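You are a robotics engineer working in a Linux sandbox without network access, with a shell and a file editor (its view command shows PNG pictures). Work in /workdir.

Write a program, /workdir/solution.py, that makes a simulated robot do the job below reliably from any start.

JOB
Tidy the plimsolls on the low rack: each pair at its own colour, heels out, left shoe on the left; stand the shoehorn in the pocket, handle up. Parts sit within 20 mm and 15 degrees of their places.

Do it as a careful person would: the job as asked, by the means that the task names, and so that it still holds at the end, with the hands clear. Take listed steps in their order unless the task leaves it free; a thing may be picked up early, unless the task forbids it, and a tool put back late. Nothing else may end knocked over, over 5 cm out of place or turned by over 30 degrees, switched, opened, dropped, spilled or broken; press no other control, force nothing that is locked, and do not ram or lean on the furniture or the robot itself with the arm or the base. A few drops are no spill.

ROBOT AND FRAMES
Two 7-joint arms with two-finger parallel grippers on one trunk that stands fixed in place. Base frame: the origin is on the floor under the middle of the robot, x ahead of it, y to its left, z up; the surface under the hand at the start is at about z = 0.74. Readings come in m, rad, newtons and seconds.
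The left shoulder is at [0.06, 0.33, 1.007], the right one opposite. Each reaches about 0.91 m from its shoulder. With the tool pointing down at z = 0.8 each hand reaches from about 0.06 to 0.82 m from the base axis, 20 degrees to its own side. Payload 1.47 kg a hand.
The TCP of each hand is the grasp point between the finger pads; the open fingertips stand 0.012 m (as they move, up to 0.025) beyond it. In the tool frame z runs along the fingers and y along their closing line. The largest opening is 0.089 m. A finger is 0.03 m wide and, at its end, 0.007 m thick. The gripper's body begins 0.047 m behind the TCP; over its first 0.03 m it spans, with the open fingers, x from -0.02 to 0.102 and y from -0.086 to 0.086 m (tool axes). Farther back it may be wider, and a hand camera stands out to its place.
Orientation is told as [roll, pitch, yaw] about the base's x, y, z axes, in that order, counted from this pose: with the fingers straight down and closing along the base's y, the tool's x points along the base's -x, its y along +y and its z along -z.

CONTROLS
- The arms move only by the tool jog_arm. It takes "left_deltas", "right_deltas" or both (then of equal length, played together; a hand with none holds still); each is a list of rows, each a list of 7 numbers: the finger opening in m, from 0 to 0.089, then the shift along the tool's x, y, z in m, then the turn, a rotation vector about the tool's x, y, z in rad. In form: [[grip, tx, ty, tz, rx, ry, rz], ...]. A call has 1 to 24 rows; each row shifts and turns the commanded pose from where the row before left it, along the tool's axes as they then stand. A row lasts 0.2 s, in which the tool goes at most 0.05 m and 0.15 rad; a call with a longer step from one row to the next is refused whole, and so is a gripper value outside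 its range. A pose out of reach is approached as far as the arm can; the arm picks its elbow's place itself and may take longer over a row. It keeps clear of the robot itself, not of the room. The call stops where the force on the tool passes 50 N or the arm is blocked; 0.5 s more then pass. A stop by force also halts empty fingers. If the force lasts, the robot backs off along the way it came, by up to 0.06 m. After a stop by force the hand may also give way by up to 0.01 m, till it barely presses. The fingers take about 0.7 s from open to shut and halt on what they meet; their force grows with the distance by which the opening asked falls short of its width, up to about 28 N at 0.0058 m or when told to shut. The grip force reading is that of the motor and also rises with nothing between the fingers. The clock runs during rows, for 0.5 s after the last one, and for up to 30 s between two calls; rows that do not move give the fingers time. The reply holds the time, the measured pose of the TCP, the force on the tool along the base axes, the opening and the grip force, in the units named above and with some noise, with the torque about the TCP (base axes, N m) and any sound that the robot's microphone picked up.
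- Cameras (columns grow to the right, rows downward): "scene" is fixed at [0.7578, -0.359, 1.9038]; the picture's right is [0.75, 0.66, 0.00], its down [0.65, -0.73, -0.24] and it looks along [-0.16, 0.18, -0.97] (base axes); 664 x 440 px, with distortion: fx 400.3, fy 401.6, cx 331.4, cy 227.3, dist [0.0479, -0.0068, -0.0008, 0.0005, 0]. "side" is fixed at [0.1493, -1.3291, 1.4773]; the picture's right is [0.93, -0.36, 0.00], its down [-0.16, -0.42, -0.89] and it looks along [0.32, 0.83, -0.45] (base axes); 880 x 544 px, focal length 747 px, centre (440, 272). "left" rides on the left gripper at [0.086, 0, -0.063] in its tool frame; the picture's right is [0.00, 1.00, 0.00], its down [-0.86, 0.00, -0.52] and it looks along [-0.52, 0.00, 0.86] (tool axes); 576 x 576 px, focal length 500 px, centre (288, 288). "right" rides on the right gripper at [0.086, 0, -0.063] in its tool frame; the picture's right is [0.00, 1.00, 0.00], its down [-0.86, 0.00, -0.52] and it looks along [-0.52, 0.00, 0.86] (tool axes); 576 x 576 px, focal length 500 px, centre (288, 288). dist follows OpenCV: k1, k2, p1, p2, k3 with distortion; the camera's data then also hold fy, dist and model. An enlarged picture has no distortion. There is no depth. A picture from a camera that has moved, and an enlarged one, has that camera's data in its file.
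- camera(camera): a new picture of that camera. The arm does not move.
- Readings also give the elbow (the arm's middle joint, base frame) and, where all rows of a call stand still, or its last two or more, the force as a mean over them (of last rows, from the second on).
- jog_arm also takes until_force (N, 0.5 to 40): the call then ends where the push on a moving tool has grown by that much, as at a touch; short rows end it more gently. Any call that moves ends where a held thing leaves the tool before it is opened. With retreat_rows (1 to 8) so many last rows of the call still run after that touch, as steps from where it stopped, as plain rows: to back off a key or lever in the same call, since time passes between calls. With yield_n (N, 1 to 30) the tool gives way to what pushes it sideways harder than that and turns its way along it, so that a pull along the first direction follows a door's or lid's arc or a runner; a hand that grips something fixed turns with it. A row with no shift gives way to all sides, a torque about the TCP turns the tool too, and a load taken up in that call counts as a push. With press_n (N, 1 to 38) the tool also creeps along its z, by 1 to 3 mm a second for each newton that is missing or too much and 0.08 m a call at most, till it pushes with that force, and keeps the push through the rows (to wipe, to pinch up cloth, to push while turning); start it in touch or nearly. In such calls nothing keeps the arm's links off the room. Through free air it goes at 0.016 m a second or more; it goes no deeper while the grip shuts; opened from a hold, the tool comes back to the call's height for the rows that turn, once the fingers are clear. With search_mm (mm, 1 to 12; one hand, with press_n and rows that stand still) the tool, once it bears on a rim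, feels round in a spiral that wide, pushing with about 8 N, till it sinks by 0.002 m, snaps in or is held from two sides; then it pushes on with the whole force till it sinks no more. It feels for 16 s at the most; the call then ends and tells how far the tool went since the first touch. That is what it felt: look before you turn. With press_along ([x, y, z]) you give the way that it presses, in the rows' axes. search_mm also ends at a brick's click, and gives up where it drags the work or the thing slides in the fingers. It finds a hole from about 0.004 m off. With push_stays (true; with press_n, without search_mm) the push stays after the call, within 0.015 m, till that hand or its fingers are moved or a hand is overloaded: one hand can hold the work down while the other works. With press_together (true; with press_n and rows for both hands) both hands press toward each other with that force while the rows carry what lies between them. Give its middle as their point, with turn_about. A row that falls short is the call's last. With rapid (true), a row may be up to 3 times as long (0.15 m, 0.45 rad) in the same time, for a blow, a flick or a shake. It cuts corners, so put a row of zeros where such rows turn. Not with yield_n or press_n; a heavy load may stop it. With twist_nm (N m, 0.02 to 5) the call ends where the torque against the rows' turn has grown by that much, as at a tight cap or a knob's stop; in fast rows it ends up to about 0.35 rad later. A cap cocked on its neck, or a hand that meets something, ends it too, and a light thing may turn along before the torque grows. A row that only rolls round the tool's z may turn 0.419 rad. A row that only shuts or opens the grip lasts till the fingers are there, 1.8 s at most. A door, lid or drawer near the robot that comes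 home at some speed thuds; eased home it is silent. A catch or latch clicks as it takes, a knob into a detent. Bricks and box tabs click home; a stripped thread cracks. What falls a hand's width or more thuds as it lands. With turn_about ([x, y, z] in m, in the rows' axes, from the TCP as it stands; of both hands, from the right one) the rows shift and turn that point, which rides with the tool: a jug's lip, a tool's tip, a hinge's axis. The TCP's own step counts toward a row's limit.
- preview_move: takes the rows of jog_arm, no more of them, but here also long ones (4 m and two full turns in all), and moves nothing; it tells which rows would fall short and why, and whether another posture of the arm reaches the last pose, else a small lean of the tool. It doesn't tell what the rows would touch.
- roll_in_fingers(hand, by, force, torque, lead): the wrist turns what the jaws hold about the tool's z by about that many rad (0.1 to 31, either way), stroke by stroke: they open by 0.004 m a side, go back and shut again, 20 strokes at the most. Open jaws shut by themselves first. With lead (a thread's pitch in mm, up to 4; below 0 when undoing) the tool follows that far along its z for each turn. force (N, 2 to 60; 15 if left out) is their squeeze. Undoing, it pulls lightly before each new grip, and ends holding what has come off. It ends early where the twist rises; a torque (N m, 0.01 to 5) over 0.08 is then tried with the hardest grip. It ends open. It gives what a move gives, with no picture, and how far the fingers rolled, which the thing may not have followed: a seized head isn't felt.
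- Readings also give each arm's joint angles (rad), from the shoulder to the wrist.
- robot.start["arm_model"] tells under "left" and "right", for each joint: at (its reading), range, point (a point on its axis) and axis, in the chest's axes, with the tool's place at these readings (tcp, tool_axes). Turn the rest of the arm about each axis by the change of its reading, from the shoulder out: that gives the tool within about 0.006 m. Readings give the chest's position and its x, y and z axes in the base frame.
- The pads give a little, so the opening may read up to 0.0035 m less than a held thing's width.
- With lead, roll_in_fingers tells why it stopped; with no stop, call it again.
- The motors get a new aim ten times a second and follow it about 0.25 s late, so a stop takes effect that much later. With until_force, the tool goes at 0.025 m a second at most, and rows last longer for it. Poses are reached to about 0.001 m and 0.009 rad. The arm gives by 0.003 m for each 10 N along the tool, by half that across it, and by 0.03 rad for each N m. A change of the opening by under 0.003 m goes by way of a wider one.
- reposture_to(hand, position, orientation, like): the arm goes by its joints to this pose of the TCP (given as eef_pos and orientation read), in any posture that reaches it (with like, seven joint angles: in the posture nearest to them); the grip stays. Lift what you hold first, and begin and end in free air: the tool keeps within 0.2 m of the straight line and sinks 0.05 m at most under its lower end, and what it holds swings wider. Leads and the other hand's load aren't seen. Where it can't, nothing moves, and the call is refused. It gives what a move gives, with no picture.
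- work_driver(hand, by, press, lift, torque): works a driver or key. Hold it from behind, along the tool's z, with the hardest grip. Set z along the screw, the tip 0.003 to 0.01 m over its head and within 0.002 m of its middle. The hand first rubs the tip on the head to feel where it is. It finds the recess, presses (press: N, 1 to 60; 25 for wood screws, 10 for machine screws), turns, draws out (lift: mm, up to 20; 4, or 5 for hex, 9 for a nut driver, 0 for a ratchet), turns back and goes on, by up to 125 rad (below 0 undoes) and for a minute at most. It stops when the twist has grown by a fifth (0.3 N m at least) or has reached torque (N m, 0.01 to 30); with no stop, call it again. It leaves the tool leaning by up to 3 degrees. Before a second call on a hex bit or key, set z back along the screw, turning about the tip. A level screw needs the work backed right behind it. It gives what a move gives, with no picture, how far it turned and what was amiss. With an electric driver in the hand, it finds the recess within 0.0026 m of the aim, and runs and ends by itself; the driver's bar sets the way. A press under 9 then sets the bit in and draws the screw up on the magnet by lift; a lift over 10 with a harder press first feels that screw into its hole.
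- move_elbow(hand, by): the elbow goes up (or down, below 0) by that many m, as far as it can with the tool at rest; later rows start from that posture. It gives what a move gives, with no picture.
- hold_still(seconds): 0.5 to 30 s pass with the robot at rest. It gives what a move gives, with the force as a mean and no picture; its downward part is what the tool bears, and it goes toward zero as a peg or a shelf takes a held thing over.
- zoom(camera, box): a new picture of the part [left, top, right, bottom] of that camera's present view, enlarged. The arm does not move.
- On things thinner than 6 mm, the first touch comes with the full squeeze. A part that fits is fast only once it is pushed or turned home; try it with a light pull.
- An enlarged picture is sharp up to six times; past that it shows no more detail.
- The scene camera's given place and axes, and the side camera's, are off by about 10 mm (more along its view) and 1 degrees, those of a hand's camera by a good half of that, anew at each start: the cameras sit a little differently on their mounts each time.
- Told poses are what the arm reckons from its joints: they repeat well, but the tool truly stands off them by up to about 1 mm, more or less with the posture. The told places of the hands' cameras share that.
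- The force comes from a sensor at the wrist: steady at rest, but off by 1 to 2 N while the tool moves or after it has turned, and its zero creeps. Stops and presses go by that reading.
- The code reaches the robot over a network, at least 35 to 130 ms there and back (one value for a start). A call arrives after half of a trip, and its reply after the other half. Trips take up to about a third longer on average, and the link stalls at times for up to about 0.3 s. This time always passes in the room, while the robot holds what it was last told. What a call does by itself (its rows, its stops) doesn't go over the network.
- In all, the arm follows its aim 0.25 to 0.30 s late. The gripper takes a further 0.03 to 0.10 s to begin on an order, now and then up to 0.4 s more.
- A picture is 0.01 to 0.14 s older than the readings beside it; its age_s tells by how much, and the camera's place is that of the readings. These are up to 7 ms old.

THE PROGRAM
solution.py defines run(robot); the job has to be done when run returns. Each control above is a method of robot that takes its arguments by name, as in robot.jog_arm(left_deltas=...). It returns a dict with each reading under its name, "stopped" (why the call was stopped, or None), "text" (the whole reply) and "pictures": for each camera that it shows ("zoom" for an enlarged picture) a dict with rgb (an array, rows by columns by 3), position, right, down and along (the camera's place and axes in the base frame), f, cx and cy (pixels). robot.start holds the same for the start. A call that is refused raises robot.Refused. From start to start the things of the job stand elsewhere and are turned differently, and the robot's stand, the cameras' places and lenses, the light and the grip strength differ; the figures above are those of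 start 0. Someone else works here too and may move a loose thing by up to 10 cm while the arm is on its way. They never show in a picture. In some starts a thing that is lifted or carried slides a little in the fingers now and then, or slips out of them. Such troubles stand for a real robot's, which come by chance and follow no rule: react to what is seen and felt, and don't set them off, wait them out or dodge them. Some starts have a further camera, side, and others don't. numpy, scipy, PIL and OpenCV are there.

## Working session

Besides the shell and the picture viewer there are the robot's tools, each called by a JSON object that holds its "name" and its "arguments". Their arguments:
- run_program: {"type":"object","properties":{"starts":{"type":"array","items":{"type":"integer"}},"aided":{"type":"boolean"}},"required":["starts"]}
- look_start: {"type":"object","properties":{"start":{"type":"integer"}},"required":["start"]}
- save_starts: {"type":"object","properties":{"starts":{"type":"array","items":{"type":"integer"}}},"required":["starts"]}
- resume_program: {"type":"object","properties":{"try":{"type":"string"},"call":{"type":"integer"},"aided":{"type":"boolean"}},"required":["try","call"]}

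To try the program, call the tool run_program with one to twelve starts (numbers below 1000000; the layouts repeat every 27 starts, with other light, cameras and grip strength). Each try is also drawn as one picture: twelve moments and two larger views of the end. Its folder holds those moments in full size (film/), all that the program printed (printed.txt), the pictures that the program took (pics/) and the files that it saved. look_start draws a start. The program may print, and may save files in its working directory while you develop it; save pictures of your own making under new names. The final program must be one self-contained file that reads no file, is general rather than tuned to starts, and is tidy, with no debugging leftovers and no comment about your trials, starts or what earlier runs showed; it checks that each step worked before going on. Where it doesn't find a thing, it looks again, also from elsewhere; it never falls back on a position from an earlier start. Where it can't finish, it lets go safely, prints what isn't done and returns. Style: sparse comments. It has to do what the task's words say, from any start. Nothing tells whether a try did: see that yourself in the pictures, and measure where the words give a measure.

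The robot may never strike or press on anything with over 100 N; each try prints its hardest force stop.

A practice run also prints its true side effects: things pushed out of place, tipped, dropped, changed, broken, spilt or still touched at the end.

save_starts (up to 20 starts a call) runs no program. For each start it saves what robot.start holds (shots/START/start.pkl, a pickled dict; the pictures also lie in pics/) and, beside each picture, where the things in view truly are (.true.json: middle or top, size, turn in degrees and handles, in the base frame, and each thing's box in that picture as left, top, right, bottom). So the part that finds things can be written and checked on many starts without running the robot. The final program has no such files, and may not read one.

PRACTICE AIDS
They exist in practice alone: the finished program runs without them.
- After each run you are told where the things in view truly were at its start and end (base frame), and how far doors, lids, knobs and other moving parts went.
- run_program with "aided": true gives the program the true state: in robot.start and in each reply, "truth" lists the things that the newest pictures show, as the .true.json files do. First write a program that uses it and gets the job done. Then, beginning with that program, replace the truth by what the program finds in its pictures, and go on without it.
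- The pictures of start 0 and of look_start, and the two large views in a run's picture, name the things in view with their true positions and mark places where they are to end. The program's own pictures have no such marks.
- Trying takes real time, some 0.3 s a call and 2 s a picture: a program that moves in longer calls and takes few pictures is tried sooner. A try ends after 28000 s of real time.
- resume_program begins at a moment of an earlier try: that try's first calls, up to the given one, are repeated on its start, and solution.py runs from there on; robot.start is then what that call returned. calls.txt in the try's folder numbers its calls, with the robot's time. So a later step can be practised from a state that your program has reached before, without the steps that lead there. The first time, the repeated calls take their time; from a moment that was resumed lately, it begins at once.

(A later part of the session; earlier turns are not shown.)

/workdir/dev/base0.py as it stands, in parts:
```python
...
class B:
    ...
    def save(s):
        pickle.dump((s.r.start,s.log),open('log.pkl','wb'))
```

```bash
cd /workdir; ls -R runs/005_start0 | head -100; cut -c1-420 runs/005_start0/printed.txt; head -20 runs/005_start0/calls.txt | cut -c1-200
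```

```text
runs/005_start0:
calls.txt
film
film.png
log.pkl
pics
printed.txt
solution.py

runs/005_start0/film:
00_0s.png
01_6s.png
02_6s.png
03_11s.png
04_19s.png
05_25s.png
06_25s.png
07_30s.png
08_36s.png
09_36s.png
10_36s.png
11_36s.png

runs/005_start0/pics:
000_left.json
000_left.png
000_right.json
000_right.png
000_scene.json
000_scene.png
000_side.json
000_side.png
002_right.json
002_right.png
004_right.json
004_right.png
006_right.json
006_right.png
007_side.json
007_side.png
010_right.json
010_right.png
012_right.json
012_right.png
014_right.json
014_right.png
017_right.json
017_right.png
019_right.json
019_right.png
020_side.json
020_side.png
022_right.json
022_right.png
025_right.json
025_right.png
026_side.json
026_side.png
027_zoom.json
027_zoom.png
029_right.json
029_right.png
030_zoom.json
030_zoom.png
033_right.json
033_right.png
034_zoom.json
034_zoom.png
036_right.json
036_right.png
037_zoom.json
037_zoom.png
039_right.json
039_right.png
042_right.json
042_right.png
045_left.json
045_left.png
049_scene.json
049_scene.png
/workdir/runs/005_start0 3.13.15 (main, Aug  5 2026, 12:25:43) [GCC 15.3.0] 2
[{'name': 'low plimsoll rack', 'centre': [0.575, -0.113, 0.806], 'size': [1.096, 0.2, 0.132], 'yaw': -89.0, 'tilt': 0, 'foot_top_z': [0.74, 0.872]}, {'name': 'yellow plimsoll', 'centre': [0.568, 0.023, 0.819], 'size': [0.176, 0.066, 0.068], 'yaw': 2.0, 'tilt': 0, 'foot_top_z': [0.785, 0.853]}, {'name': 'yellow plimsoll', 'centre': [0.57, -0.493, 0.819], 'size': [0.176, 0.066, 0.068], 'yaw': 179.0, 'tilt': 0, 'foot_to
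go right [ 0.4  -0.36  1.  ] -> [0.3998, -0.3608, 0.9999] [0.0, -0.001, 0.0] q [1.136, -0.881, -0.904, 2.335, -0.654, 1.473, -2.613] F [-0.3, 0.3, -0.3] T [-0.03, -0.03, 0.0] w 0.0888 0.1 t 1.6 real 1.1 None []
time: 1.6
left_eef_pos: [0.3821, 0.084, 1.1189]
left_orientation: [0.0, 0.0, 0.0]
left_force: [0.0, 0.3, 0.1]
left_wrist_torque: [-0.03, -0.01, -0.01]
left_width: 0.0888
left_grasp_force: 0.0
left_joint angles: [0.735, -0.234, -0.07, 1.85, -0.016, 1.525, -2.473]
left_elbow: [0.0499, 0.344, 1.304]
right_eef_pos: [0.3998, -0.3608, 0.9999]
right_orientation: [0.0, -0.001, 0.0]
right_force: [-0.3, 0.3, -0.3]
right_wrist_torque: [-0.03, -0.03, 0.0]
right_width: 0.0888
right_grasp_force: 0.1
right_joint angles: [1.136, -0.881, -0.904, 2.335, -0.654, 1.473, -2.613]
right_elbow: [0.0111, -0.5339, 1.219]
right joints allow a turn about the tool's z of: [6.283, -1.047]
chest position: [0.0001, 0.0, 1.007]
chest axes: [[1.0, -0.0001, 0.0], [0.0001, 1.0, -0.0001], [0.0, 0.0001, 1.0]]
['stopped', 'text', 'time', 'left_eef_pos', 'left_orientation', 'left_force', 'left_wrist_torque', 'left_width', 'left_grasp_force', 'left_joint angles', 'left_elbow', 'right_eef_pos', 'right_orientation', 'right_force', 'right_wrist_torque', 'right_width', 'right_grasp_force', 'right_joint angles', 'right_elbow', "right joints allow a turn about the tool's z of", 'chest position', 'chest axes', 'truth', 'pictures']
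pic 0 right  real 0.7
taken
['stopped', 'text', 'taken', 'truth', 'pictures']
[{'name': 'low plimsoll rack', 'centre': [0.575, -0.113, 0.806], 'size': [1.096, 0.2, 0.132], 'yaw': -89.0, 'tilt': 0, 'foot_top_z': [0.74, 0.872]}, {'name': 'yellow plimsoll', 'centre': [0.568, 0.023, 0.819], 'size': [0.176, 0.066, 0.068], 'yaw': 2.0, 'tilt': 0, 'foot_top_z': [0.785, 0.853]}, {'name': 'yellow plimsoll', 'centre': [0.57, -0.493, 0.819], 'size': [0.176, 0.066, 0.068], 'yaw': 179.0, 'tilt': 0, 'foot_to
go right [ 0.56 -0.36  0.95] -> [0.5614, -0.3588, 0.9503] [0.005, 0.265, 0.003] q [2.162, -0.728, -1.854, 1.583, -0.606, 1.618, -2.765] F [-0.3, 0.0, 0.1] T [0.0, -0.07, 0.0] w 0.0888 0.1 t 3.3 real 1.4 None []
pic 1 right  real 0.7
go right [ 0.58 -0.36  0.95] -> [0.5782, -0.3614, 0.9504] [-0.003, 0.499, -0.003] q [2.517, -0.92, -2.042, 1.114, -0.634, 1.991, -2.805] F [-0.2, 0.2, -0.6] T [-0.01, 0.02, 0.02] w 0.0888 0.0 t 4.6 real 1.7 stopped in row 2 (right hand): the arm was blocked (hand on something outside); the commanded pose is now the measured one []
pic 2 right  real 1.0
pic 3 side  real 1.4
go right [ 0.59  -0.321  0.92 ] -> [0.5902, -0.3207, 0.9202] [0.0, 0.001, 0.0] q [2.07, -0.7, -1.784, 1.827, -0.728, 1.239, -2.635] F [-0.4, 0.0, -0.1] T [0.0, -0.05, 0.01] w 0.0888 0.0 t 6.1 real 2.2 None []
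pic 4 right  real 1.5
go right [ 0.54  -0.226  0.92 ] -> [0.54, -0.2259, 0.92] [0.0, 0.0, 0.0] q [2.084, -0.611, -1.667, 1.997, -0.668, 1.171, -2.449] F [-0.1, -0.4, -0.6] T [0.05, 0.0, 0.01] w 0.0888 0.1 t 7.4 real 1.2 None []
pic 5 right  real 0.9
go right [ 0.55 -0.36  0.95] -> [0.5505, -0.3594, 0.9505] [0.001, 0.0, -0.785] q [1.791, -0.468, -1.676, 1.962, -0.504, 1.175, -2.046] F [-0.4, -1.3, 0.3] T [0.2, -0.04, -0.01] w 0.0888 0.1 t 9.4 real 1.8 None []
pic 6 right  real 1.0
go right [ 0.55 -0.36  0.95] -> [0.5495, -0.3604, 0.9491] [-0.004, 0.002, -1.569] q [1.857, -0.309, -1.813, 1.977, -0.333, 1.114, -1.388] F [-1.8, -1.7, 0.4] T [0.22, -0.25, -0.01] w 0.0888 0.1 t 11.3 real 1.7 None []
pic 7 right  real 1.5
go right [ 0.57 -0.64  0.93] -> [0.5703, -0.6398, 0.9297] [0.002, -0.002, -1.569] q [1.873, -0.686, -2.142, 1.51, -0.592, 1.271, -1.768] F [-1.4, -1.6, 0.3] T [0.25, -0.2, 0.01] w 0.0888 0.1 t 14.4 real 3.0 None []
pic 8 right  real 1.1
pic 9 side  real 1.4
go right [ 0.57 -0.69  0.9 ] -> [0.5702, -0.689, 0.9004] [0.004, 0.441, -1.572] q [2.011, -1.103, -2.171, 0.85, -0.433, 1.684, -2.021] F [-2.1, -1.1, -0.2] T [0.15, -0.27, -0.12] w 0.0888 0.1 t 16.1 real 1.6 None []
pic 10 right  real 0.9
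go right [ 0.56 -0.66  0.93] -> [0.5596, -0.661, 0.9301] [-0.003, 0.0, -3.051] q [2.019, -0.574, -2.431, 1.504, -0.384, 1.21, -0.445] F [-1.8, -2.7, 0.6] T [0.4, -0.26, 0.01] w 0.0888 0.1 t 19.1 real 2.9 None []
pic 11 right  real 1.5
pic 12 side  real 1.2
pic 13 side  real 1.8
go right [ 0.58 -0.66  0.91] -> [0.5804, -0.6605, 0.9095] [0.002, 0.002, 1.569] q [2.182, -0.609, -2.606, 1.45, -0.325, 1.171, 1.196] F [-1.5, -1.7, 0.4] T [0.25, -0.22, 0.01] w 0.0888 0.0 t 23.1 real 3.6 None []
pic 14 right  real 0.9
pic 15 side  real 1.3
go right [ 0.58 -0.66  0.91] -> [0.5799, -0.6597, 0.9093] [0.002, 0.004, 1.569] q [2.18, -0.604, -2.606, 1.456, -0.325, 1.169, 1.197] F [-1.9, -1.7, 0.3] T [0.25, -0.28, 0.01] w 0.05 0.1 t 24.6 real 1.2 None []
pic 16 right  real 1.6
pic 17 side  real 1.4
go right [ 0.58 -0.66  0.91] -> [0.5794, -0.6604, 0.9109] [-0.002, 0.0, 1.569] q [2.176, -0.602, -2.602, 1.456, -0.321, 1.171, 1.194] F [-1.2, -1.6, 0.3] T [0.23, -0.18, 0.01] w 0.0 21.2 t 26.1 real 1.5 None []
pic 18 right  real 1.0
pic 19 side  real 1.2
go right [ 0.58 -0.6   0.91] -> [0.5801, -0.5993, 0.9104] [-0.003, 0.433, 1.571] q [2.335, -0.389, -2.621, 1.819, -0.749, 0.969, 1.67] F [-1.7, -1.7, 0.3] T [0.25, -0.23, 0.11] w 0.0888 0.0 t 27.8 real 1.5 None []
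pic 20 right  real 0.9
go right [ 0.58 -0.68  0.88] -> [0.5808, -0.6802, 0.8805] [0.002, -0.434, 1.573] q [2.131, -1.021, -2.489, 0.89, -0.182, 1.593, 1.026] F [-1.3, -1.1, 1.1] T [0.08, -0.18, -0.08] w 0.0888 0.1 t 29.8 real 2.0 None []
pic 21 right  real 1.8
{'stopped': None, 'text': 'left hand would fall short: row 2, 3 (row 2: joint 7 at its end (1 is at the shoulder); short by 0.036 m and 0.0 rad; no clear posture reaches the last pose from here)', 'left hand would fall short': 'row 2, 3 (row 2: joint 7 at its end (1 is at the shoulder); short by 0.036 m and 0.0 rad; no clear posture reaches the last pose from here)', 'truth': [{'name': 'low plimsoll rack', 'centre': 
go left [0.53 0.38 1.  ] -> [0.5303, 0.3796, 1.0006] [0.0, 0.002, -0.002] q [1.489, -0.225, -1.492, 1.946, -0.239, 1.225, -3.063] F [-0.3, -0.2, 0.2] T [0.04, -0.06, -0.01] w 0.0888 0.2 t 32.5 real 2.4 None []
pic 22 left  real 1.0
go left [0.53 0.5  1.  ] -> [0.5298, 0.4993, 1.0] [-0.002, 0.0, -0.002] q [1.513, -0.571, -1.567, 1.819, -0.583, 1.363, -3.063] F [0.2, -0.2, 0.1] T [0.02, 0.01, 0.01] w 0.0888 0.0 t 33.9 real 1.5 None []
go left [0.53 0.68 1.  ] -> [0.5281, 0.6563, 0.9985] [-0.003, -0.002, 0.005] q [1.754, -1.468, -1.028, 1.422, -1.538, 2.121, -3.063] F [0.1, 0.0, 0.1] T [0.0, 0.01, 0.01] w 0.0888 0.1 t 35.6 real 1.9 None []
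pic 23 scene  real 2.1
1 1.6 s jog_arm
2 1.6 s camera
3 3.3 s jog_arm
4 3.3 s camera
5 4.6 s jog_arm
6 4.6 s camera
7 4.7 s camera
8 6.1 s jog_arm
9 6.2 s camera
10 7.4 s jog_arm
11 7.4 s camera
12 9.4 s jog_arm
13 9.4 s camera
14 11.3 s jog_arm
15 11.4 s camera
16 14.4 s jog_arm
17 14.5 s camera
18 14.5 s camera
19 16.1 s jog_arm
20 16.2 s camera
```

View /workdir/runs/005_start0/film.png

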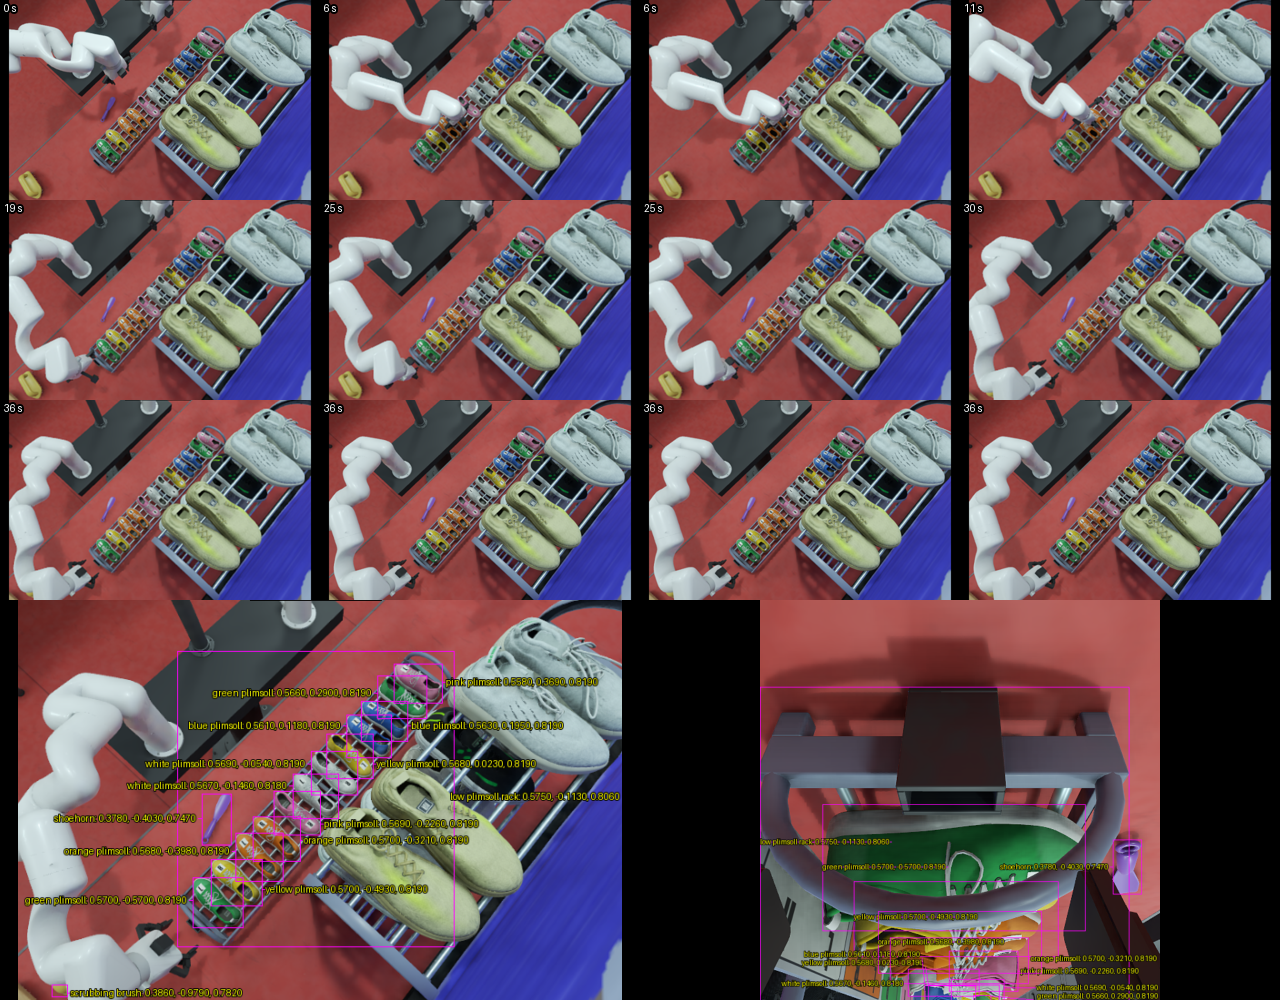

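```bash
cd /workdir; cat > dev/mont.py <<'E'
import sys
from PIL import Image, ImageDraw
out,cols,w=sys.argv[1],int(sys.argv[2]),int(sys.argv[3]); fs=sys.argv[4:]
ims=[Image.open(f).convert('RGB') for f in fs]
ims=[i.resize((w,int(i.height*w/i.width)),Image.LANCZOS) for i in ims]
h=max(i.height for i in ims)
W=Image.new('RGB',(w*cols,h*((len(ims)+cols-1)//cols)))
for k,i in enumerate(ims):
    ImageDraw.Draw(i).text((3,3),fs[k].split('/')[-1],fill=(255,255,0))
    W.paste(i,(w*(k%cols),h*(k//cols)))
W.save(out)
E
P=runs/005_start0/pics; python3 dev/mont.py pics/a.png 3 576 $P/004_right.png $P/006_right.png $P/010_right.png $P/012_right.png $P/014_right.png $P/017_right.png; python3 dev/mont.py pics/b.png 3 576 $P/019_right.png $P/022_right.png $P/025_right.png $P/029_right.png $P/033_right.png $P/036_right.png;  python3 dev/mont.py pics/c.png 2 880 $P/007_side.png $P/020_side.png $P/027_zoom.png $P/030_zoom.png $P/034_zoom.png $P/037_zoom.png
```

```text
(no output)
```

View /workdir/pics/a.png

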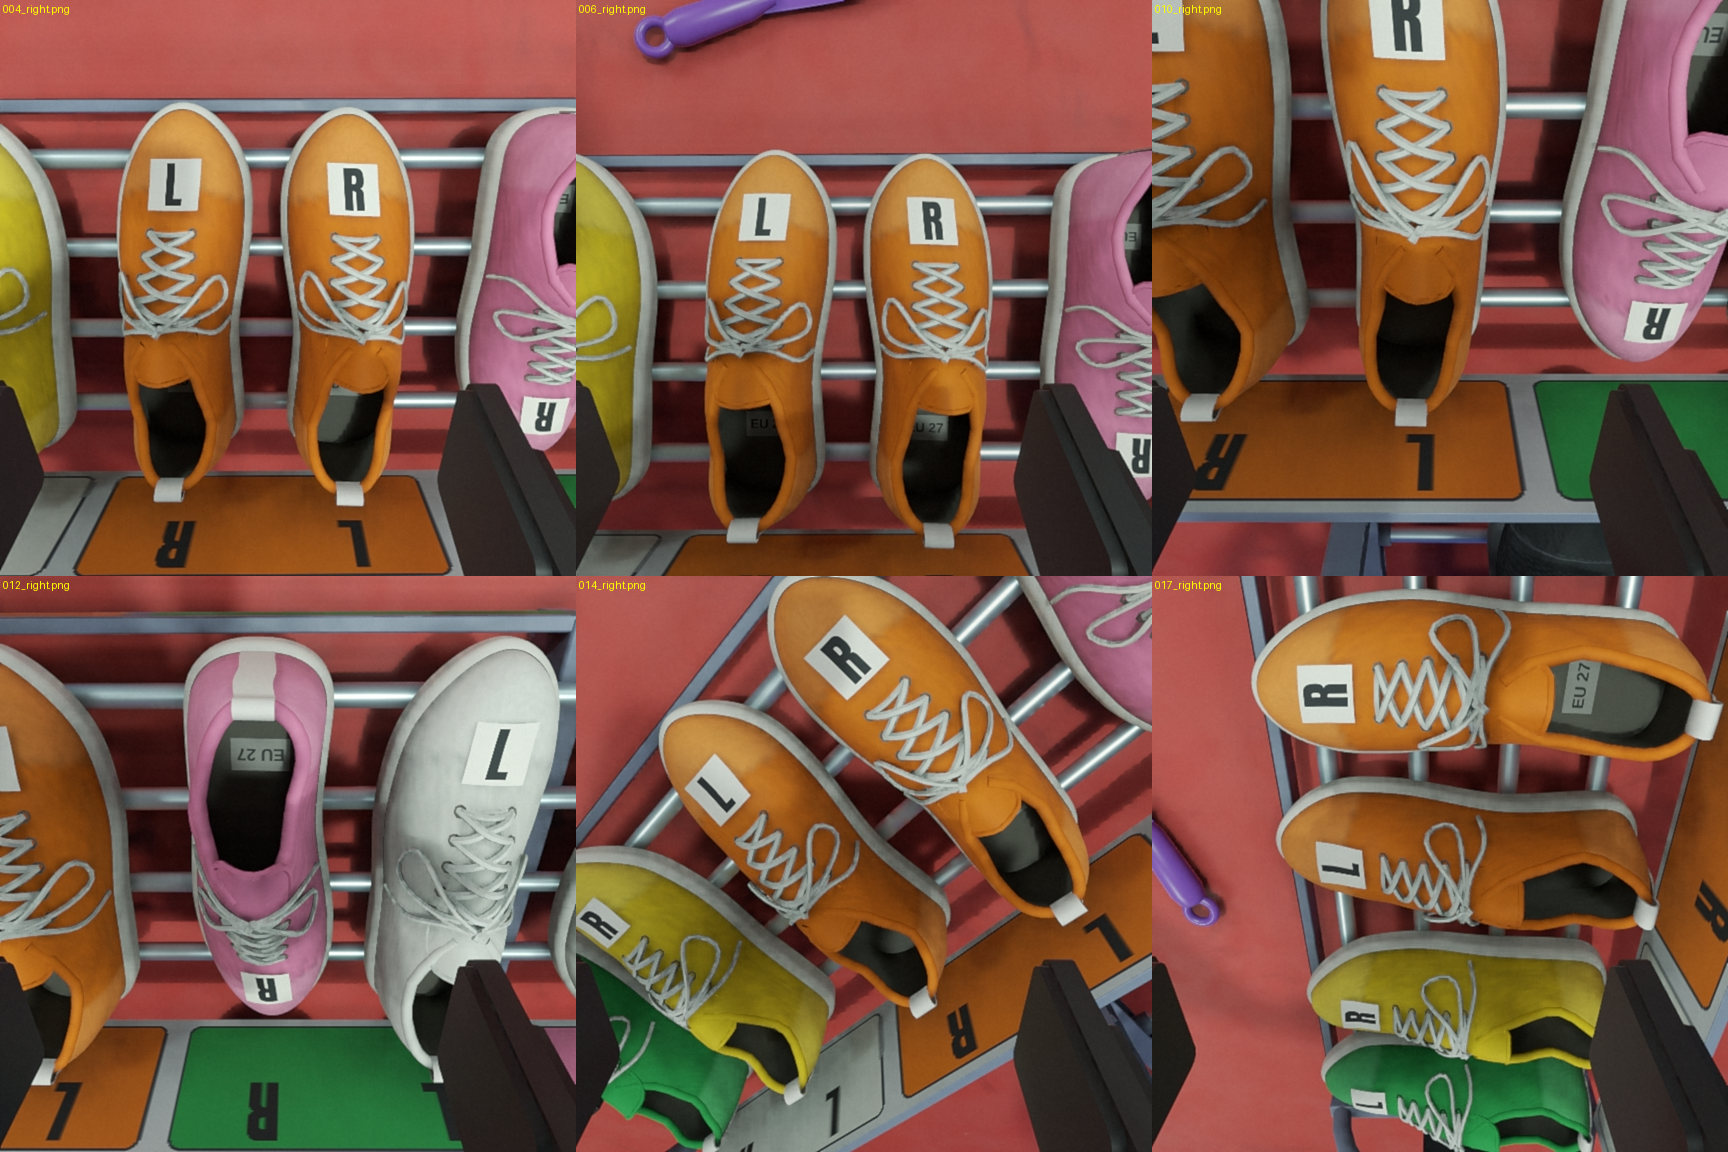

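View /workdir/pics/b.png

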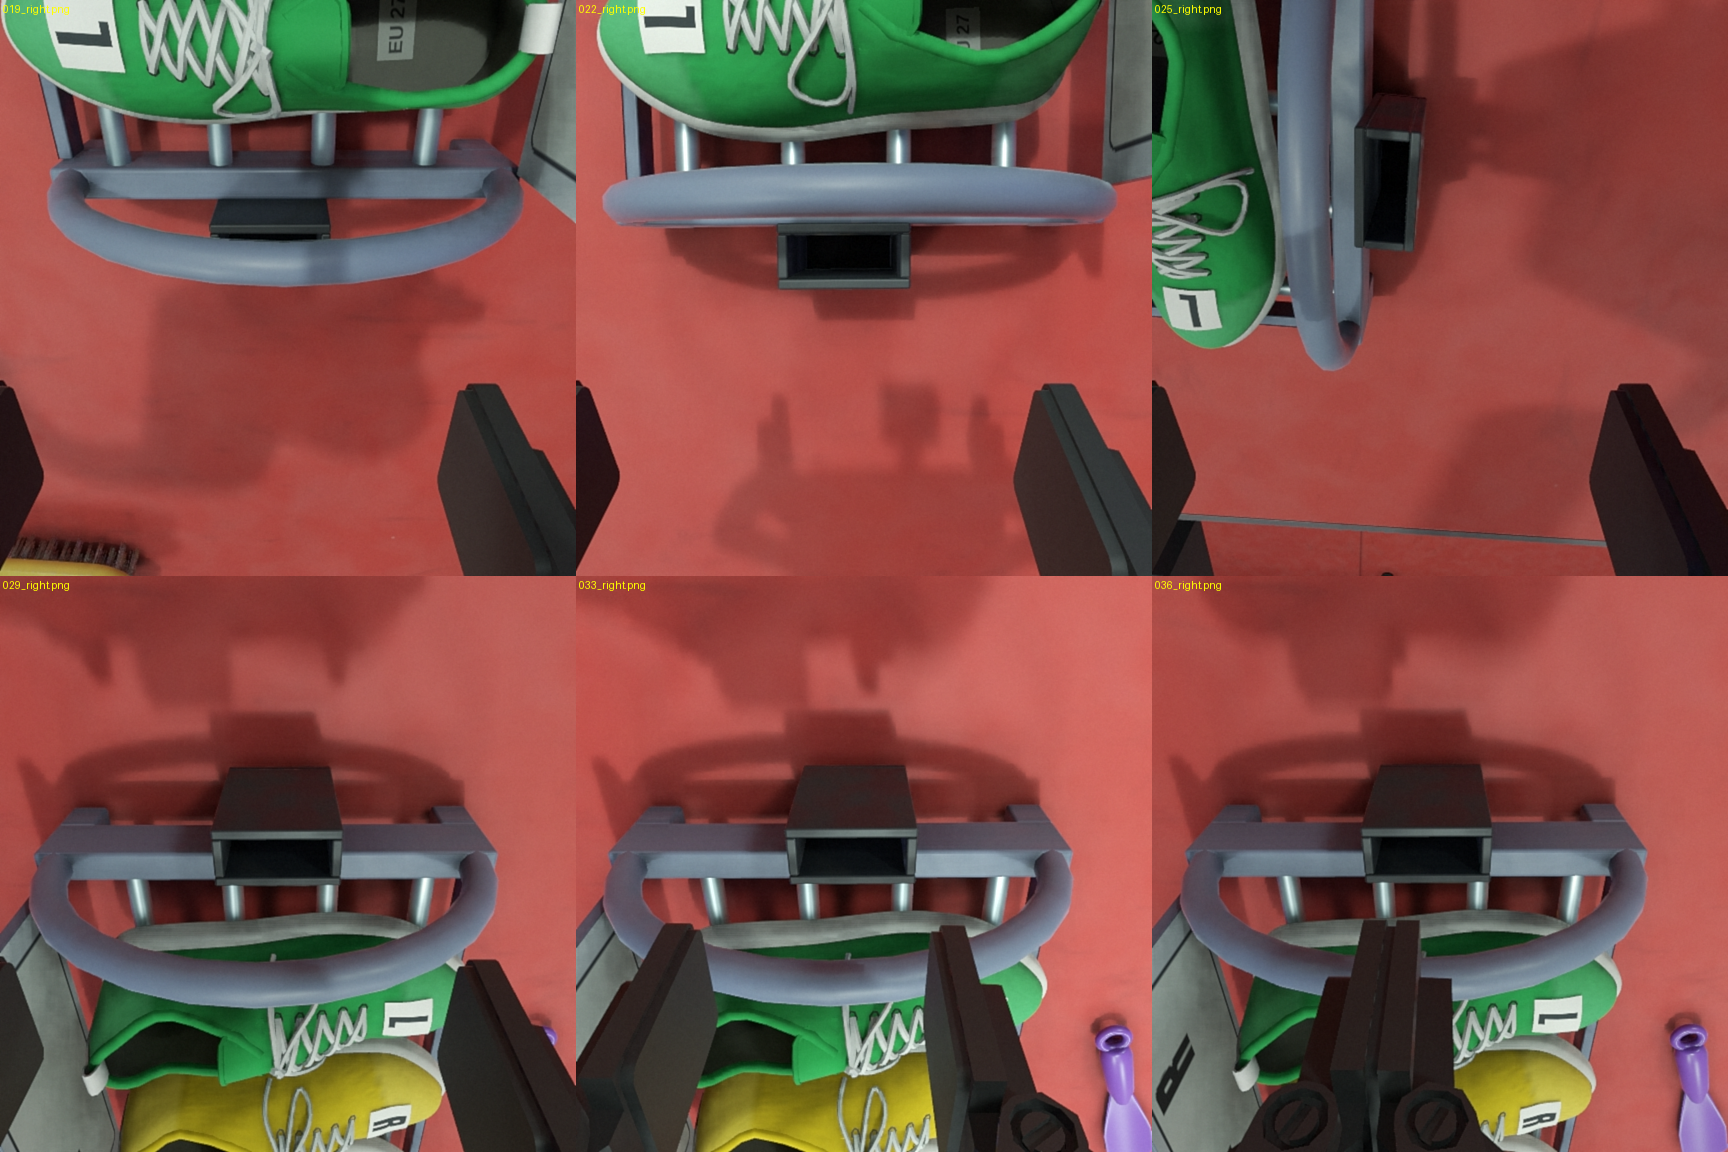

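View /workdir/pics/c.png

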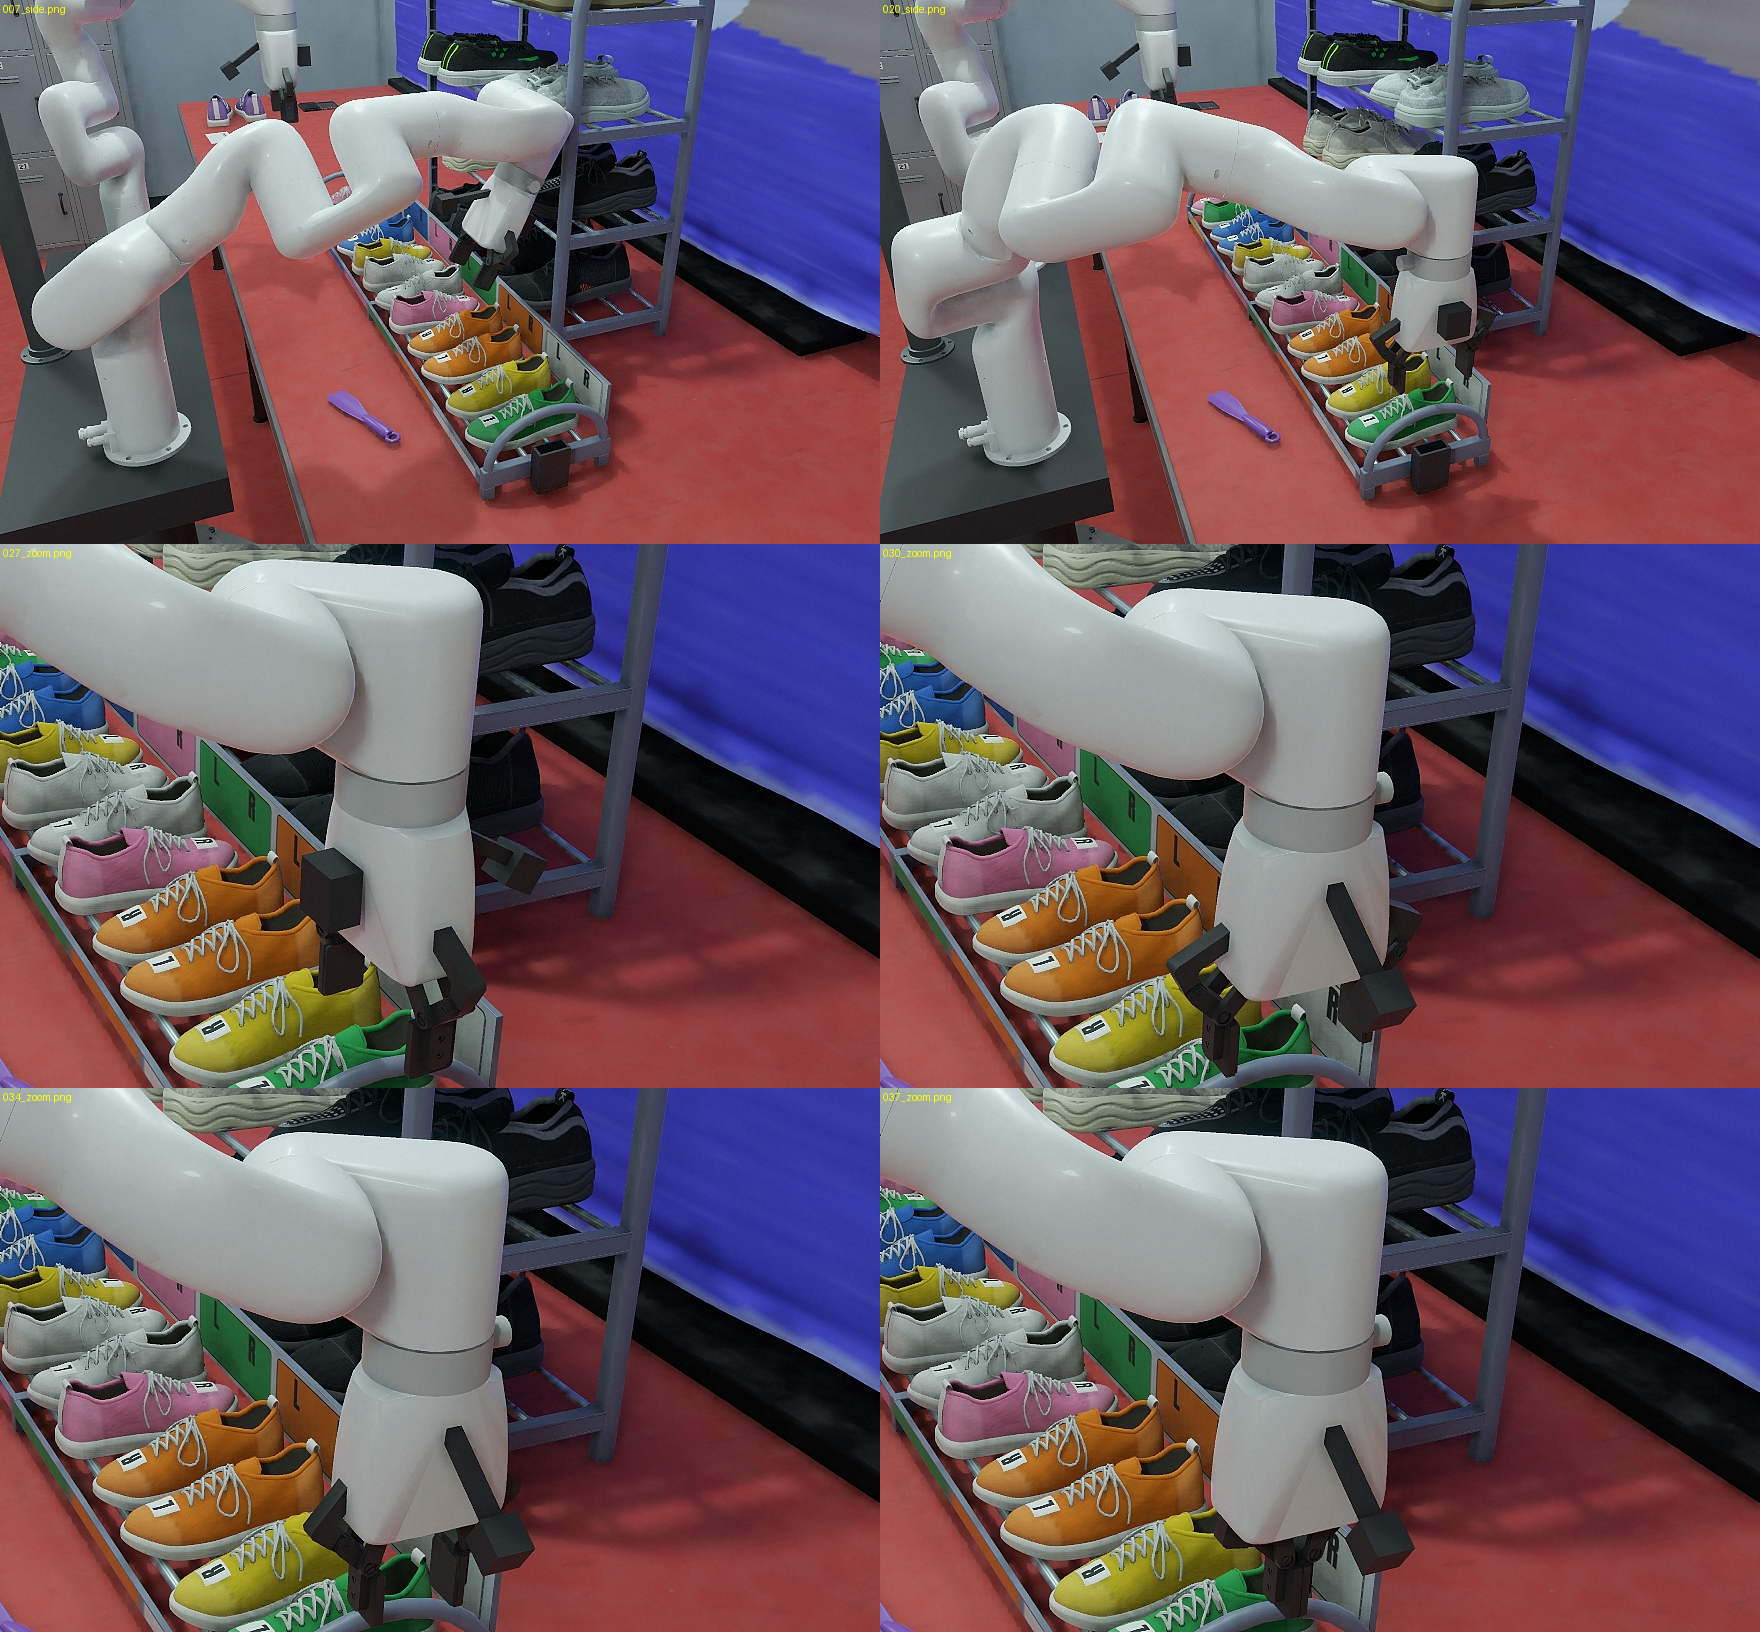

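```bash
cd /workdir; cat > dev/cal.py <<'E'
import pickle,numpy as np,cv2,itertools
from scipy.spatial.transform import Rotation as Rot
from scipy.optimize import least_squares
np.set_printoptions(precision=4,suppress=True,linewidth=160)
class V:
    def __init__(s,p,fix=np.zeros(6)):
        s.rgb=p['rgb']; s.f=p['f']; s.c=np.array([p['cx'],p['cy']])-.5
        R=np.array([p['right'],p['down'],p['along']]).T; u,_,vt=np.linalg.svd(R)
        s.R0=u@vt; s.p0=np.array(p['position']); s.set(fix)
    def set(s,fix):
        s.p=s.p0+s.R0@fix[:3]; s.R=s.R0@Rot.from_rotvec(fix[3:]).as_matrix(); return s
    def ray(s,uv):
        uv=np.asarray(uv,float); d=np.concatenate([(uv-s.c)/s.f,np.ones(uv.shape[:-1]+(1,))],-1)@s.R.T
        return d/np.linalg.norm(d,axis=-1,keepdims=True)
    def proj(s,P):
        q=(np.asarray(P)-s.p)@s.R; return q[...,:2]/q[...,2:]*s.f+s.c
    def onz(s,uv,z):
        d=s.ray(uv); return s.p+d*((z-s.p[2])/d[...,2:])
def tri(obs):
    A=np.zeros((3,3));b=np.zeros(3)
    for v,uv in obs:
        d=v.ray(uv);M=np.eye(3)-np.outer(d,d);A+=M;b+=M@v.p
    P=np.linalg.solve(A,b)
    return P,[round(float(np.linalg.norm(v.proj(P)-uv)),1) for v,uv in obs]
def matches(vs):
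    sift=cv2.SIFT_create(contrastThreshold=.02)
    F=[sift.detectAndCompute(cv2.cvtColor(v.rgb,cv2.COLOR_RGB2GRAY),None) for v in vs]
    out=[]
    for i,j in itertools.combinations(range(len(vs)),2):
        a,b=vs[i],vs[j]
        if np.linalg.norm(a.p-b.p)<.02: continue
        pa=np.array([k.pt for k in F[i][0]]);pb=np.array([k.pt for k in F[j][0]])
        da,db=a.ray(pa),b.ray(pb)
        n=np.cross(da[:,None],db[None]);nn=np.linalg.norm(n,axis=-1)+1e-9
        gap=np.abs(n@(b.p-a.p))/nn
        t=(np.cross(b.p-a.p,db)[None]*n).sum(-1)/nn**2
        z=a.p[2]+t*da[:,None,2]
        ok=(gap<.025)&(z>.70)&(z<.90)
        m=cv2.BFMatcher().knnMatch(F[i][1],F[j][1],k=2,mask=ok.astype(np.uint8))
        g=[x[0] for x in m if len(x)==2 and x[0].distance<.7*x[1].distance and x[0].distance<200]
        if len(g)>8: out.append((i,j,pa[[x.queryIdx for x in g]],pb[[x.trainIdx for x in g]]))
    return out
def calib(vs):
    M=matches(vs)
    def res(x):
        for v in vs: v.set(x)
        r=[]
        for i,j,pa,pb in M:
            n=np.cross(vs[i].ray(pa),vs[j].ray(pb)); r.append(n@(vs[j].p-vs[i].p)/np.linalg.norm(n,axis=1))
        return np.concatenate(r)
    x=np.zeros(6)
    for sc in (.008,.003,.001,.0005):
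        o=least_squares(res,x,loss='cauchy',f_scale=sc,x_scale=.01);x=o.x
        r=res(x);print(sc,x*1000,len(r),(abs(r)<.0007).sum(),np.median(abs(r))*1000)
    return x
if __name__=='__main__':
    st,log=pickle.load(open('runs/005_start0/log.pkl','rb'))
    print(log[0][2]['pictures']['right'].keys())
    vs=[V(r['pictures']['right']) for c,t,r in log if c=='right']
    x=calib(vs); np.save('dev/fix0r.npy',x)
    for v in vs: v.set(np.zeros(6))
    calib(vs[:7])
    for v in vs: v.set(np.zeros(6))
    calib(vs[7:])
E
time python3 dev/cal.py
```

```text
dict_keys(['position', 'right', 'down', 'along', 'f', 'cx', 'cy', 'age_s', 'rgb'])
0.008 [ 3.4233  1.026  12.6259 -9.4999  9.8462 28.1524] 2304 318 3.618409718607502
0.003 [8.5904 3.5952 3.9436 0.6461 1.0335 1.1362] 2304 618 2.592764191217035
0.001 [10.0212  3.961   1.3553  1.3358 -0.6992 -7.6562] 2304 776 2.254360869114982
0.0005 [10.1586  3.7063  1.1861  0.0196 -0.5881 -9.5203] 2304 805 2.287989218368668
0.008 [ 7.4388  4.5698  4.2214  1.2142  6.5619 -0.3562] 1354 498 1.0238056848306
0.003 [ 8.8491  3.6545  2.4436 -0.0474  3.1766 -6.8708] 1354 659 0.7317159766678316
0.001 [ 9.1514  3.5225  1.7108 -0.0404  2.582  -7.5682] 1354 662 0.7261922811394033
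0.0005 [ 9.2426  3.4972  1.5743 -0.0081  2.327  -7.4309] 1354 666 0.7197496270787375
0.008 [   9.8088    7.4739  126.6904  120.8737 -157.7503  539.9906] 512 39 5.082374221270939
0.003 [   6.7099    6.1685  142.1099   58.9753 -148.2607  708.9337] 512 62 4.299981143787889
0.001 [  4.7423   6.0464 157.2669 -23.8709 -70.3127 879.0924] 512 120 3.997102190646162
0.0005 [  4.7274   5.9613 157.8975 -23.4675 -66.7787 882.0237] 512 124 3.982037851234401
real	0m26.282s
user	0m21.877s
sys	0m1.713s
```

```bash
cd /workdir; python3 - <<'E'
import re
s=open('dev/cal.py').read()
s=s.replace("def matches(vs):","def matches(vs,gate=.025):").replace("gap<.025","gap<gate")
s=s.replace("F=[sift.detectAndCompute(cv2.cvtColor(v.rgb,cv2.COLOR_RGB2GRAY),None) for v in vs]","""mask=np.full((576,576),255,np.uint8);mask[330:,:150]=0;mask[330:,420:]=0
    F=[sift.detectAndCompute(cv2.cvtColor(v.rgb,cv2.COLOR_RGB2GRAY),mask) for v in vs]""")
s=s.replace("SIFT_create(contrastThreshold=.02)","SIFT_create(contrastThreshold=.02,enable_precise_upscale=True)")
s=s.replace("def calib(vs):\n    M=matches(vs)","def calib(vs,x,gate):\n    for v in vs: v.set(x)\n    M=matches(vs,gate)").replace("    x=np.zeros(6)\n    for sc in (.008,.003,.001,.0005):","    for sc in (.001,.0005,.0003):")
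s=s[:s.index("if __name__")]
open('dev/cal.py','w').write(s)
E
cat > dev/m1.py <<'E'
import sys; sys.path.insert(0,'dev')
from cal import *
st,log=pickle.load(open('runs/005_start0/log.pkl','rb'))
vs=[V(r['pictures']['right']) for c,t,r in log if c=='right']
x=np.array([9.5,3.5,1.5,0,1,-8])/1000
use=[v for i,v in enumerate(vs) if i not in (2,11,12)]
x=calib(use,x,.004); np.save('dev/fix0r.npy',x)
for i,j,pa,pb in matches(use,.004):
    n=np.cross(use[i].ray(pa),use[j].ray(pb)); r=n@(use[j].p-use[i].p)/np.linalg.norm(n,axis=1)*1000
    print(i,j,len(r),np.median(r).round(2),np.median(abs(r-np.median(r))).round(2))
E
time python3 dev/m1.py; cat > dev/grid.py <<'E'
import sys,cv2,numpy as np
f,out=sys.argv[1:3]; x0,y0,x1,y1,k=map(int,sys.argv[3:8])
im=cv2.resize(cv2.imread(f)[y0:y1,x0:x1],None,fx=k,fy=k,interpolation=cv2.INTER_CUBIC)
g=im.copy()
for x in range((x0+19)//20*20,x1,20):
    X=int((x-x0+.5)*k);cv2.line(g,(X,0),(X,im.shape[0]),(255,255,0),1)
for y in range((y0+19)//20*20,y1,20):
    Y=int((y-y0+.5)*k);cv2.line(g,(0,Y),(im.shape[1],Y),(255,255,0),1)
im=cv2.addWeighted(im,.75,g,.25,0)
for x in range((x0+19)//20*20,x1,20): cv2.putText(im,str(x),(int((x-x0+.5)*k),10),0,.35,(255,255,255))
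for y in range((y0+19)//20*20,y1,20): cv2.putText(im,str(y),(0,int((y-y0+.5)*k)),0,.35,(255,255,255))
cv2.imwrite(out,im)
E
```

```text
0.001 [ 9.4646  3.0485  2.0674 -1.7143  2.0752 -7.6265] 1330 539 1.015776744592896
0.0005 [ 8.5291  2.5023  2.7379 -3.3869  5.4836 -3.9897] 1330 545 1.006056110604019
0.0003 [ 8.2474  2.3048  2.9588 -4.2253  6.5161 -2.6833] 1330 556 1.0103578625415959
0 1 51 -0.2 0.59
0 2 25 0.34 0.52
0 3 13 0.93 2.27
0 4 52 1.06 0.47
0 5 24 -0.11 0.3
1 2 92 -0.05 0.21
1 3 13 -2.73 0.97
1 4 115 -0.02 0.51
1 5 65 -0.16 0.6
2 3 33 -0.21 1.68
2 4 165 0.06 0.35
2 5 55 -0.26 0.78
2 11 9 0.44 1.72
3 4 16 0.09 1.54
3 5 13 -1.45 1.11
3 11 17 -0.65 1.29
4 5 88 -0.98 0.57
4 9 20 -0.71 1.55
4 10 11 -0.01 2.04
4 11 34 -0.64 2.17
5 9 24 1.81 1.33
5 11 32 0.61 1.63
6 7 36 -0.06 0.16
6 8 14 0.54 1.56
6 9 23 0.89 1.1
6 10 27 1.47 1.32
6 11 18 -2.6 0.54
7 8 29 0.38 0.66
7 9 31 1.61 0.57
7 11 28 -0.3 1.73
8 9 27 0.68 1.92
8 10 19 0.09 0.52
8 11 22 0.84 1.76
9 10 38 0.02 0.27
9 11 27 -0.2 1.52
10 11 23 0.26 2.04
real	0m13.744s
user	0m12.343s
sys	0m0.736s
```

```bash
cd /workdir; cat > dev/m2.py <<'E'
import sys; sys.path.insert(0,'dev')
from cal import *
st,log=pickle.load(open('runs/005_start0/log.pkl','rb'))
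names=[2,4,6,10,12,14,17,19,22,25,29,33,36,39,42]
vs=dict(zip(names,[V(r['pictures']['right']) for c,t,r in log if c=='right']))
vs[0]=V(st['pictures']['right'])
x=np.array([9.5,3.5,1.5,0,1,-8])/1000
for v in vs.values(): v.set(x)
# letters: dark blobs enclosed in white
def letters(v):
    g=v.rgb.min(2).astype(np.float32)
    bg=cv2.morphologyEx(g,cv2.MORPH_CLOSE,np.ones((25,25)))
    mx=v.rgb.max(2)
    m=((g<.6*bg)&(bg>120)).astype(np.uint8)
    n,L,S,C=cv2.connectedComponentsWithStats(m)
    out=[]
    for i in range(1,n):
        if not 30<S[i,4]<2500: continue
        if S[i,0]<2 or S[i,1]<2 or S[i,0]+S[i,2]>574 or S[i,1]+S[i,3]>574: continue
        b=(L==i).astype(np.uint8)
        ring=(cv2.dilate(b,np.ones((7,7)))-cv2.dilate(b,np.ones((3,3))))>0
        if np.percentile(g[ring],10)<.75*np.median(g[ring]) or np.median(mx[b>0])>.55*np.median(g[ring]): continue
        out.append(C[i])
    return out
T=[t for t in st['truth'] if t['name'].endswith('plimsoll')]
obs={}
for n,v in vs.items():
    if n==6: continue
    for uv in letters(v):
        P=v.onz(uv,.822)
        for k,t in enumerate(T):
            a=np.radians(t['yaw']);c=np.array(t['centre'][:2])+.05*np.array([np.cos(a),np.sin(a)])
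            if np.linalg.norm(P[:2]-c)<.015: obs.setdefault(k,[]).append((n,uv))
obs={k:o for k,o in obs.items() if len(o)>1}
def res(x):
    for v in vs.values(): v.set(x)
    r=[]
    for k,o in obs.items():
        P,_=tri([(vs[n],uv) for n,uv in o])
        for n,uv in o: r+=list((vs[n].proj(P)-uv)*np.linalg.norm(P-vs[n].p)/500)
    return np.array(r)
x=least_squares(res,x,loss='cauchy',f_scale=.0005,x_scale=.01).x;print(x*1000);res(x)
np.save('dev/fix0r.npy',x)
for k,o in obs.items():
    P,e=tri([(vs[n],uv) for n,uv in o]);t=T[k];a=np.radians(t['yaw'])
    print(t['name'],Rot.from_euler('z',-a).apply(P-np.array(t['centre'][:2]+[.785])),[n for n,_ in o],e)
E
python3 dev/m2.py
```

```text
[ 9.8673  4.8368  0.7302  3.1132  2.4082 -6.5305]
orange plimsoll [ 0.0528 -0.0011  0.0353] [2, 4, 14, 17, 0] [0.2, 0.1, 1.3, 1.5, 0.4]
yellow plimsoll [0.0543 0.0021 0.0349] [2, 14, 17, 29, 36] [0.2, 0.7, 0.9, 0.3, 0.2]
orange plimsoll [0.0546 0.0019 0.035 ] [2, 4, 14, 17, 0] [0.1, 0.3, 2.3, 2.0, 0.2]
pink plimsoll [0.0532 0.0023 0.0358] [4, 10, 12] [1.2, 1.0, 0.5]
white plimsoll [ 0.0534 -0.0002  0.036 ] [12, 0] [0.3, 0.1]
green plimsoll [ 0.0526 -0.0006  0.0365] [17, 19, 22, 25, 29, 36] [0.3, 0.3, 1.0, 1.4, 0.2, 0.5]
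```

```bash
cd /workdir; cat > dev/m3.py <<'E'
import sys; sys.path.insert(0,'dev')
from cal import *
st,log=pickle.load(open('runs/005_start0/log.pkl','rb'))
names=[2,4,6,10,12,14,17,19,22,25,29,33,36,39,42]
vs=dict(zip(names,[V(r['pictures']['right']) for c,t,r in log if c=='right']))
vs[0]=V(st['pictures']['right'])
x=np.load('dev/fix0r.npy')
for v in vs.values(): v.set(x)
def T(name,fr,**o):
    P,e=tri([(vs[int(k[1:])],uv) for k,uv in o.items()])
    print(name,Rot.from_euler('z',-fr[3],degrees=True).apply(P-np.array(fr[:3])),e)
def Z(name,fr,n,uv,z):
    print(name,Rot.from_euler('z',-fr[3],degrees=True).apply(vs[n].onz(uv,z)-np.array(fr[:3])))
if __name__=='__main__':
  S=(.570,-.321,.785,178.3)
  T('lab1',S,p4=(327,162),p14=(267,40),p17=(150,148))
  T('lab2',S,p4=(378,163),p14=(313,83),p17=(146,90))
  T('lab1',S,p4=(327,162),p14=(228,81),p17=(150,148))
  T('lab2',S,p4=(378,163),p14=(267,40),p17=(146,90))
  T('lab3',S,p4=(380,216),p14=(313,83),p17=(200,88))
  T('lab4',S,p4=(331,215),p14=(273,123),p17=(203,145))
  T('tab',S,p4=(350,492),p10=(259,411),p14=(493,331),p17=(552,141))
  T('tongueL',S,p4=(332,386),p10=(237,297),p17=(398,157))
  T('knot',S,p4=(365,338),p10=(262,232),p14=(385,215),p17=(330,133))
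  K=(.575,-.113,.74,0.6)
  T('pocket outer front',K,p22=(203,288),p25=(261,250),p29=(340,255))
  T('pocket outer back',K,p22=(333,288),p25=(272,131),p29=(212,255))
  T('pocket inner front',K,p22=(201,225),p25=(204,246),p29=(339,308))
  T('pocket inner back',K,p22=(334,225),p25=(202,127),p29=(216,308))
  T('side bar front outer',K,p29=(496,277),p19=(52,175))
  T('horn ring',K,p2=(136,147),p6=(79,39),p36=(536,462))
E
python3 dev/m3.py; P=runs/005_start0/pics; python3 dev/mont.py pics/a.png 3 576 $P/002_right.png $P/039_right.png $P/042_right.png $P/045_left.png $P/000_right.png $P/000_left.png
```

```text
lab1 [0.0645 0.0062 0.0346] [17.4, 41.6, 20.2]
lab2 [ 0.0567 -0.0092  0.0561] [27.7, 33.3, 7.7]
lab1 [0.0648 0.0131 0.0328] [0.2, 3.4, 3.0]
lab2 [ 0.0647 -0.0078  0.032 ] [1.7, 1.0, 3.0]
lab3 [ 0.0435 -0.0101  0.0367] [0.3, 2.2, 2.5]
lab4 [0.0432 0.0105 0.0366] [0.3, 2.4, 2.1]
tab [-0.0754 -0.0025  0.0616] [1.8, 0.9, 2.4, 3.9]
tongueL [-0.0275  0.0069  0.0558] [2.5, 3.9, 1.7]
knot [-0.0017 -0.0025  0.0639] [2.1, 5.0, 2.9, 3.7]
pocket outer front [-0.0302 -0.548   0.075 ] [1.7, 0.6, 1.1]
pocket outer back [ 0.0163 -0.5485  0.0744] [1.0, 2.7, 1.9]
pocket inner front [-0.0306 -0.5253  0.0748] [1.4, 0.9, 0.4]
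pocket inner back [ 0.0163 -0.5253  0.0747] [2.0, 2.4, 0.4]
side bar front outer [-0.1053 -0.5171  0.0375] [0.1, 0.1]
horn ring [-0.1754 -0.3483  0.0047] [25.3, 21.9, 8.3]
```

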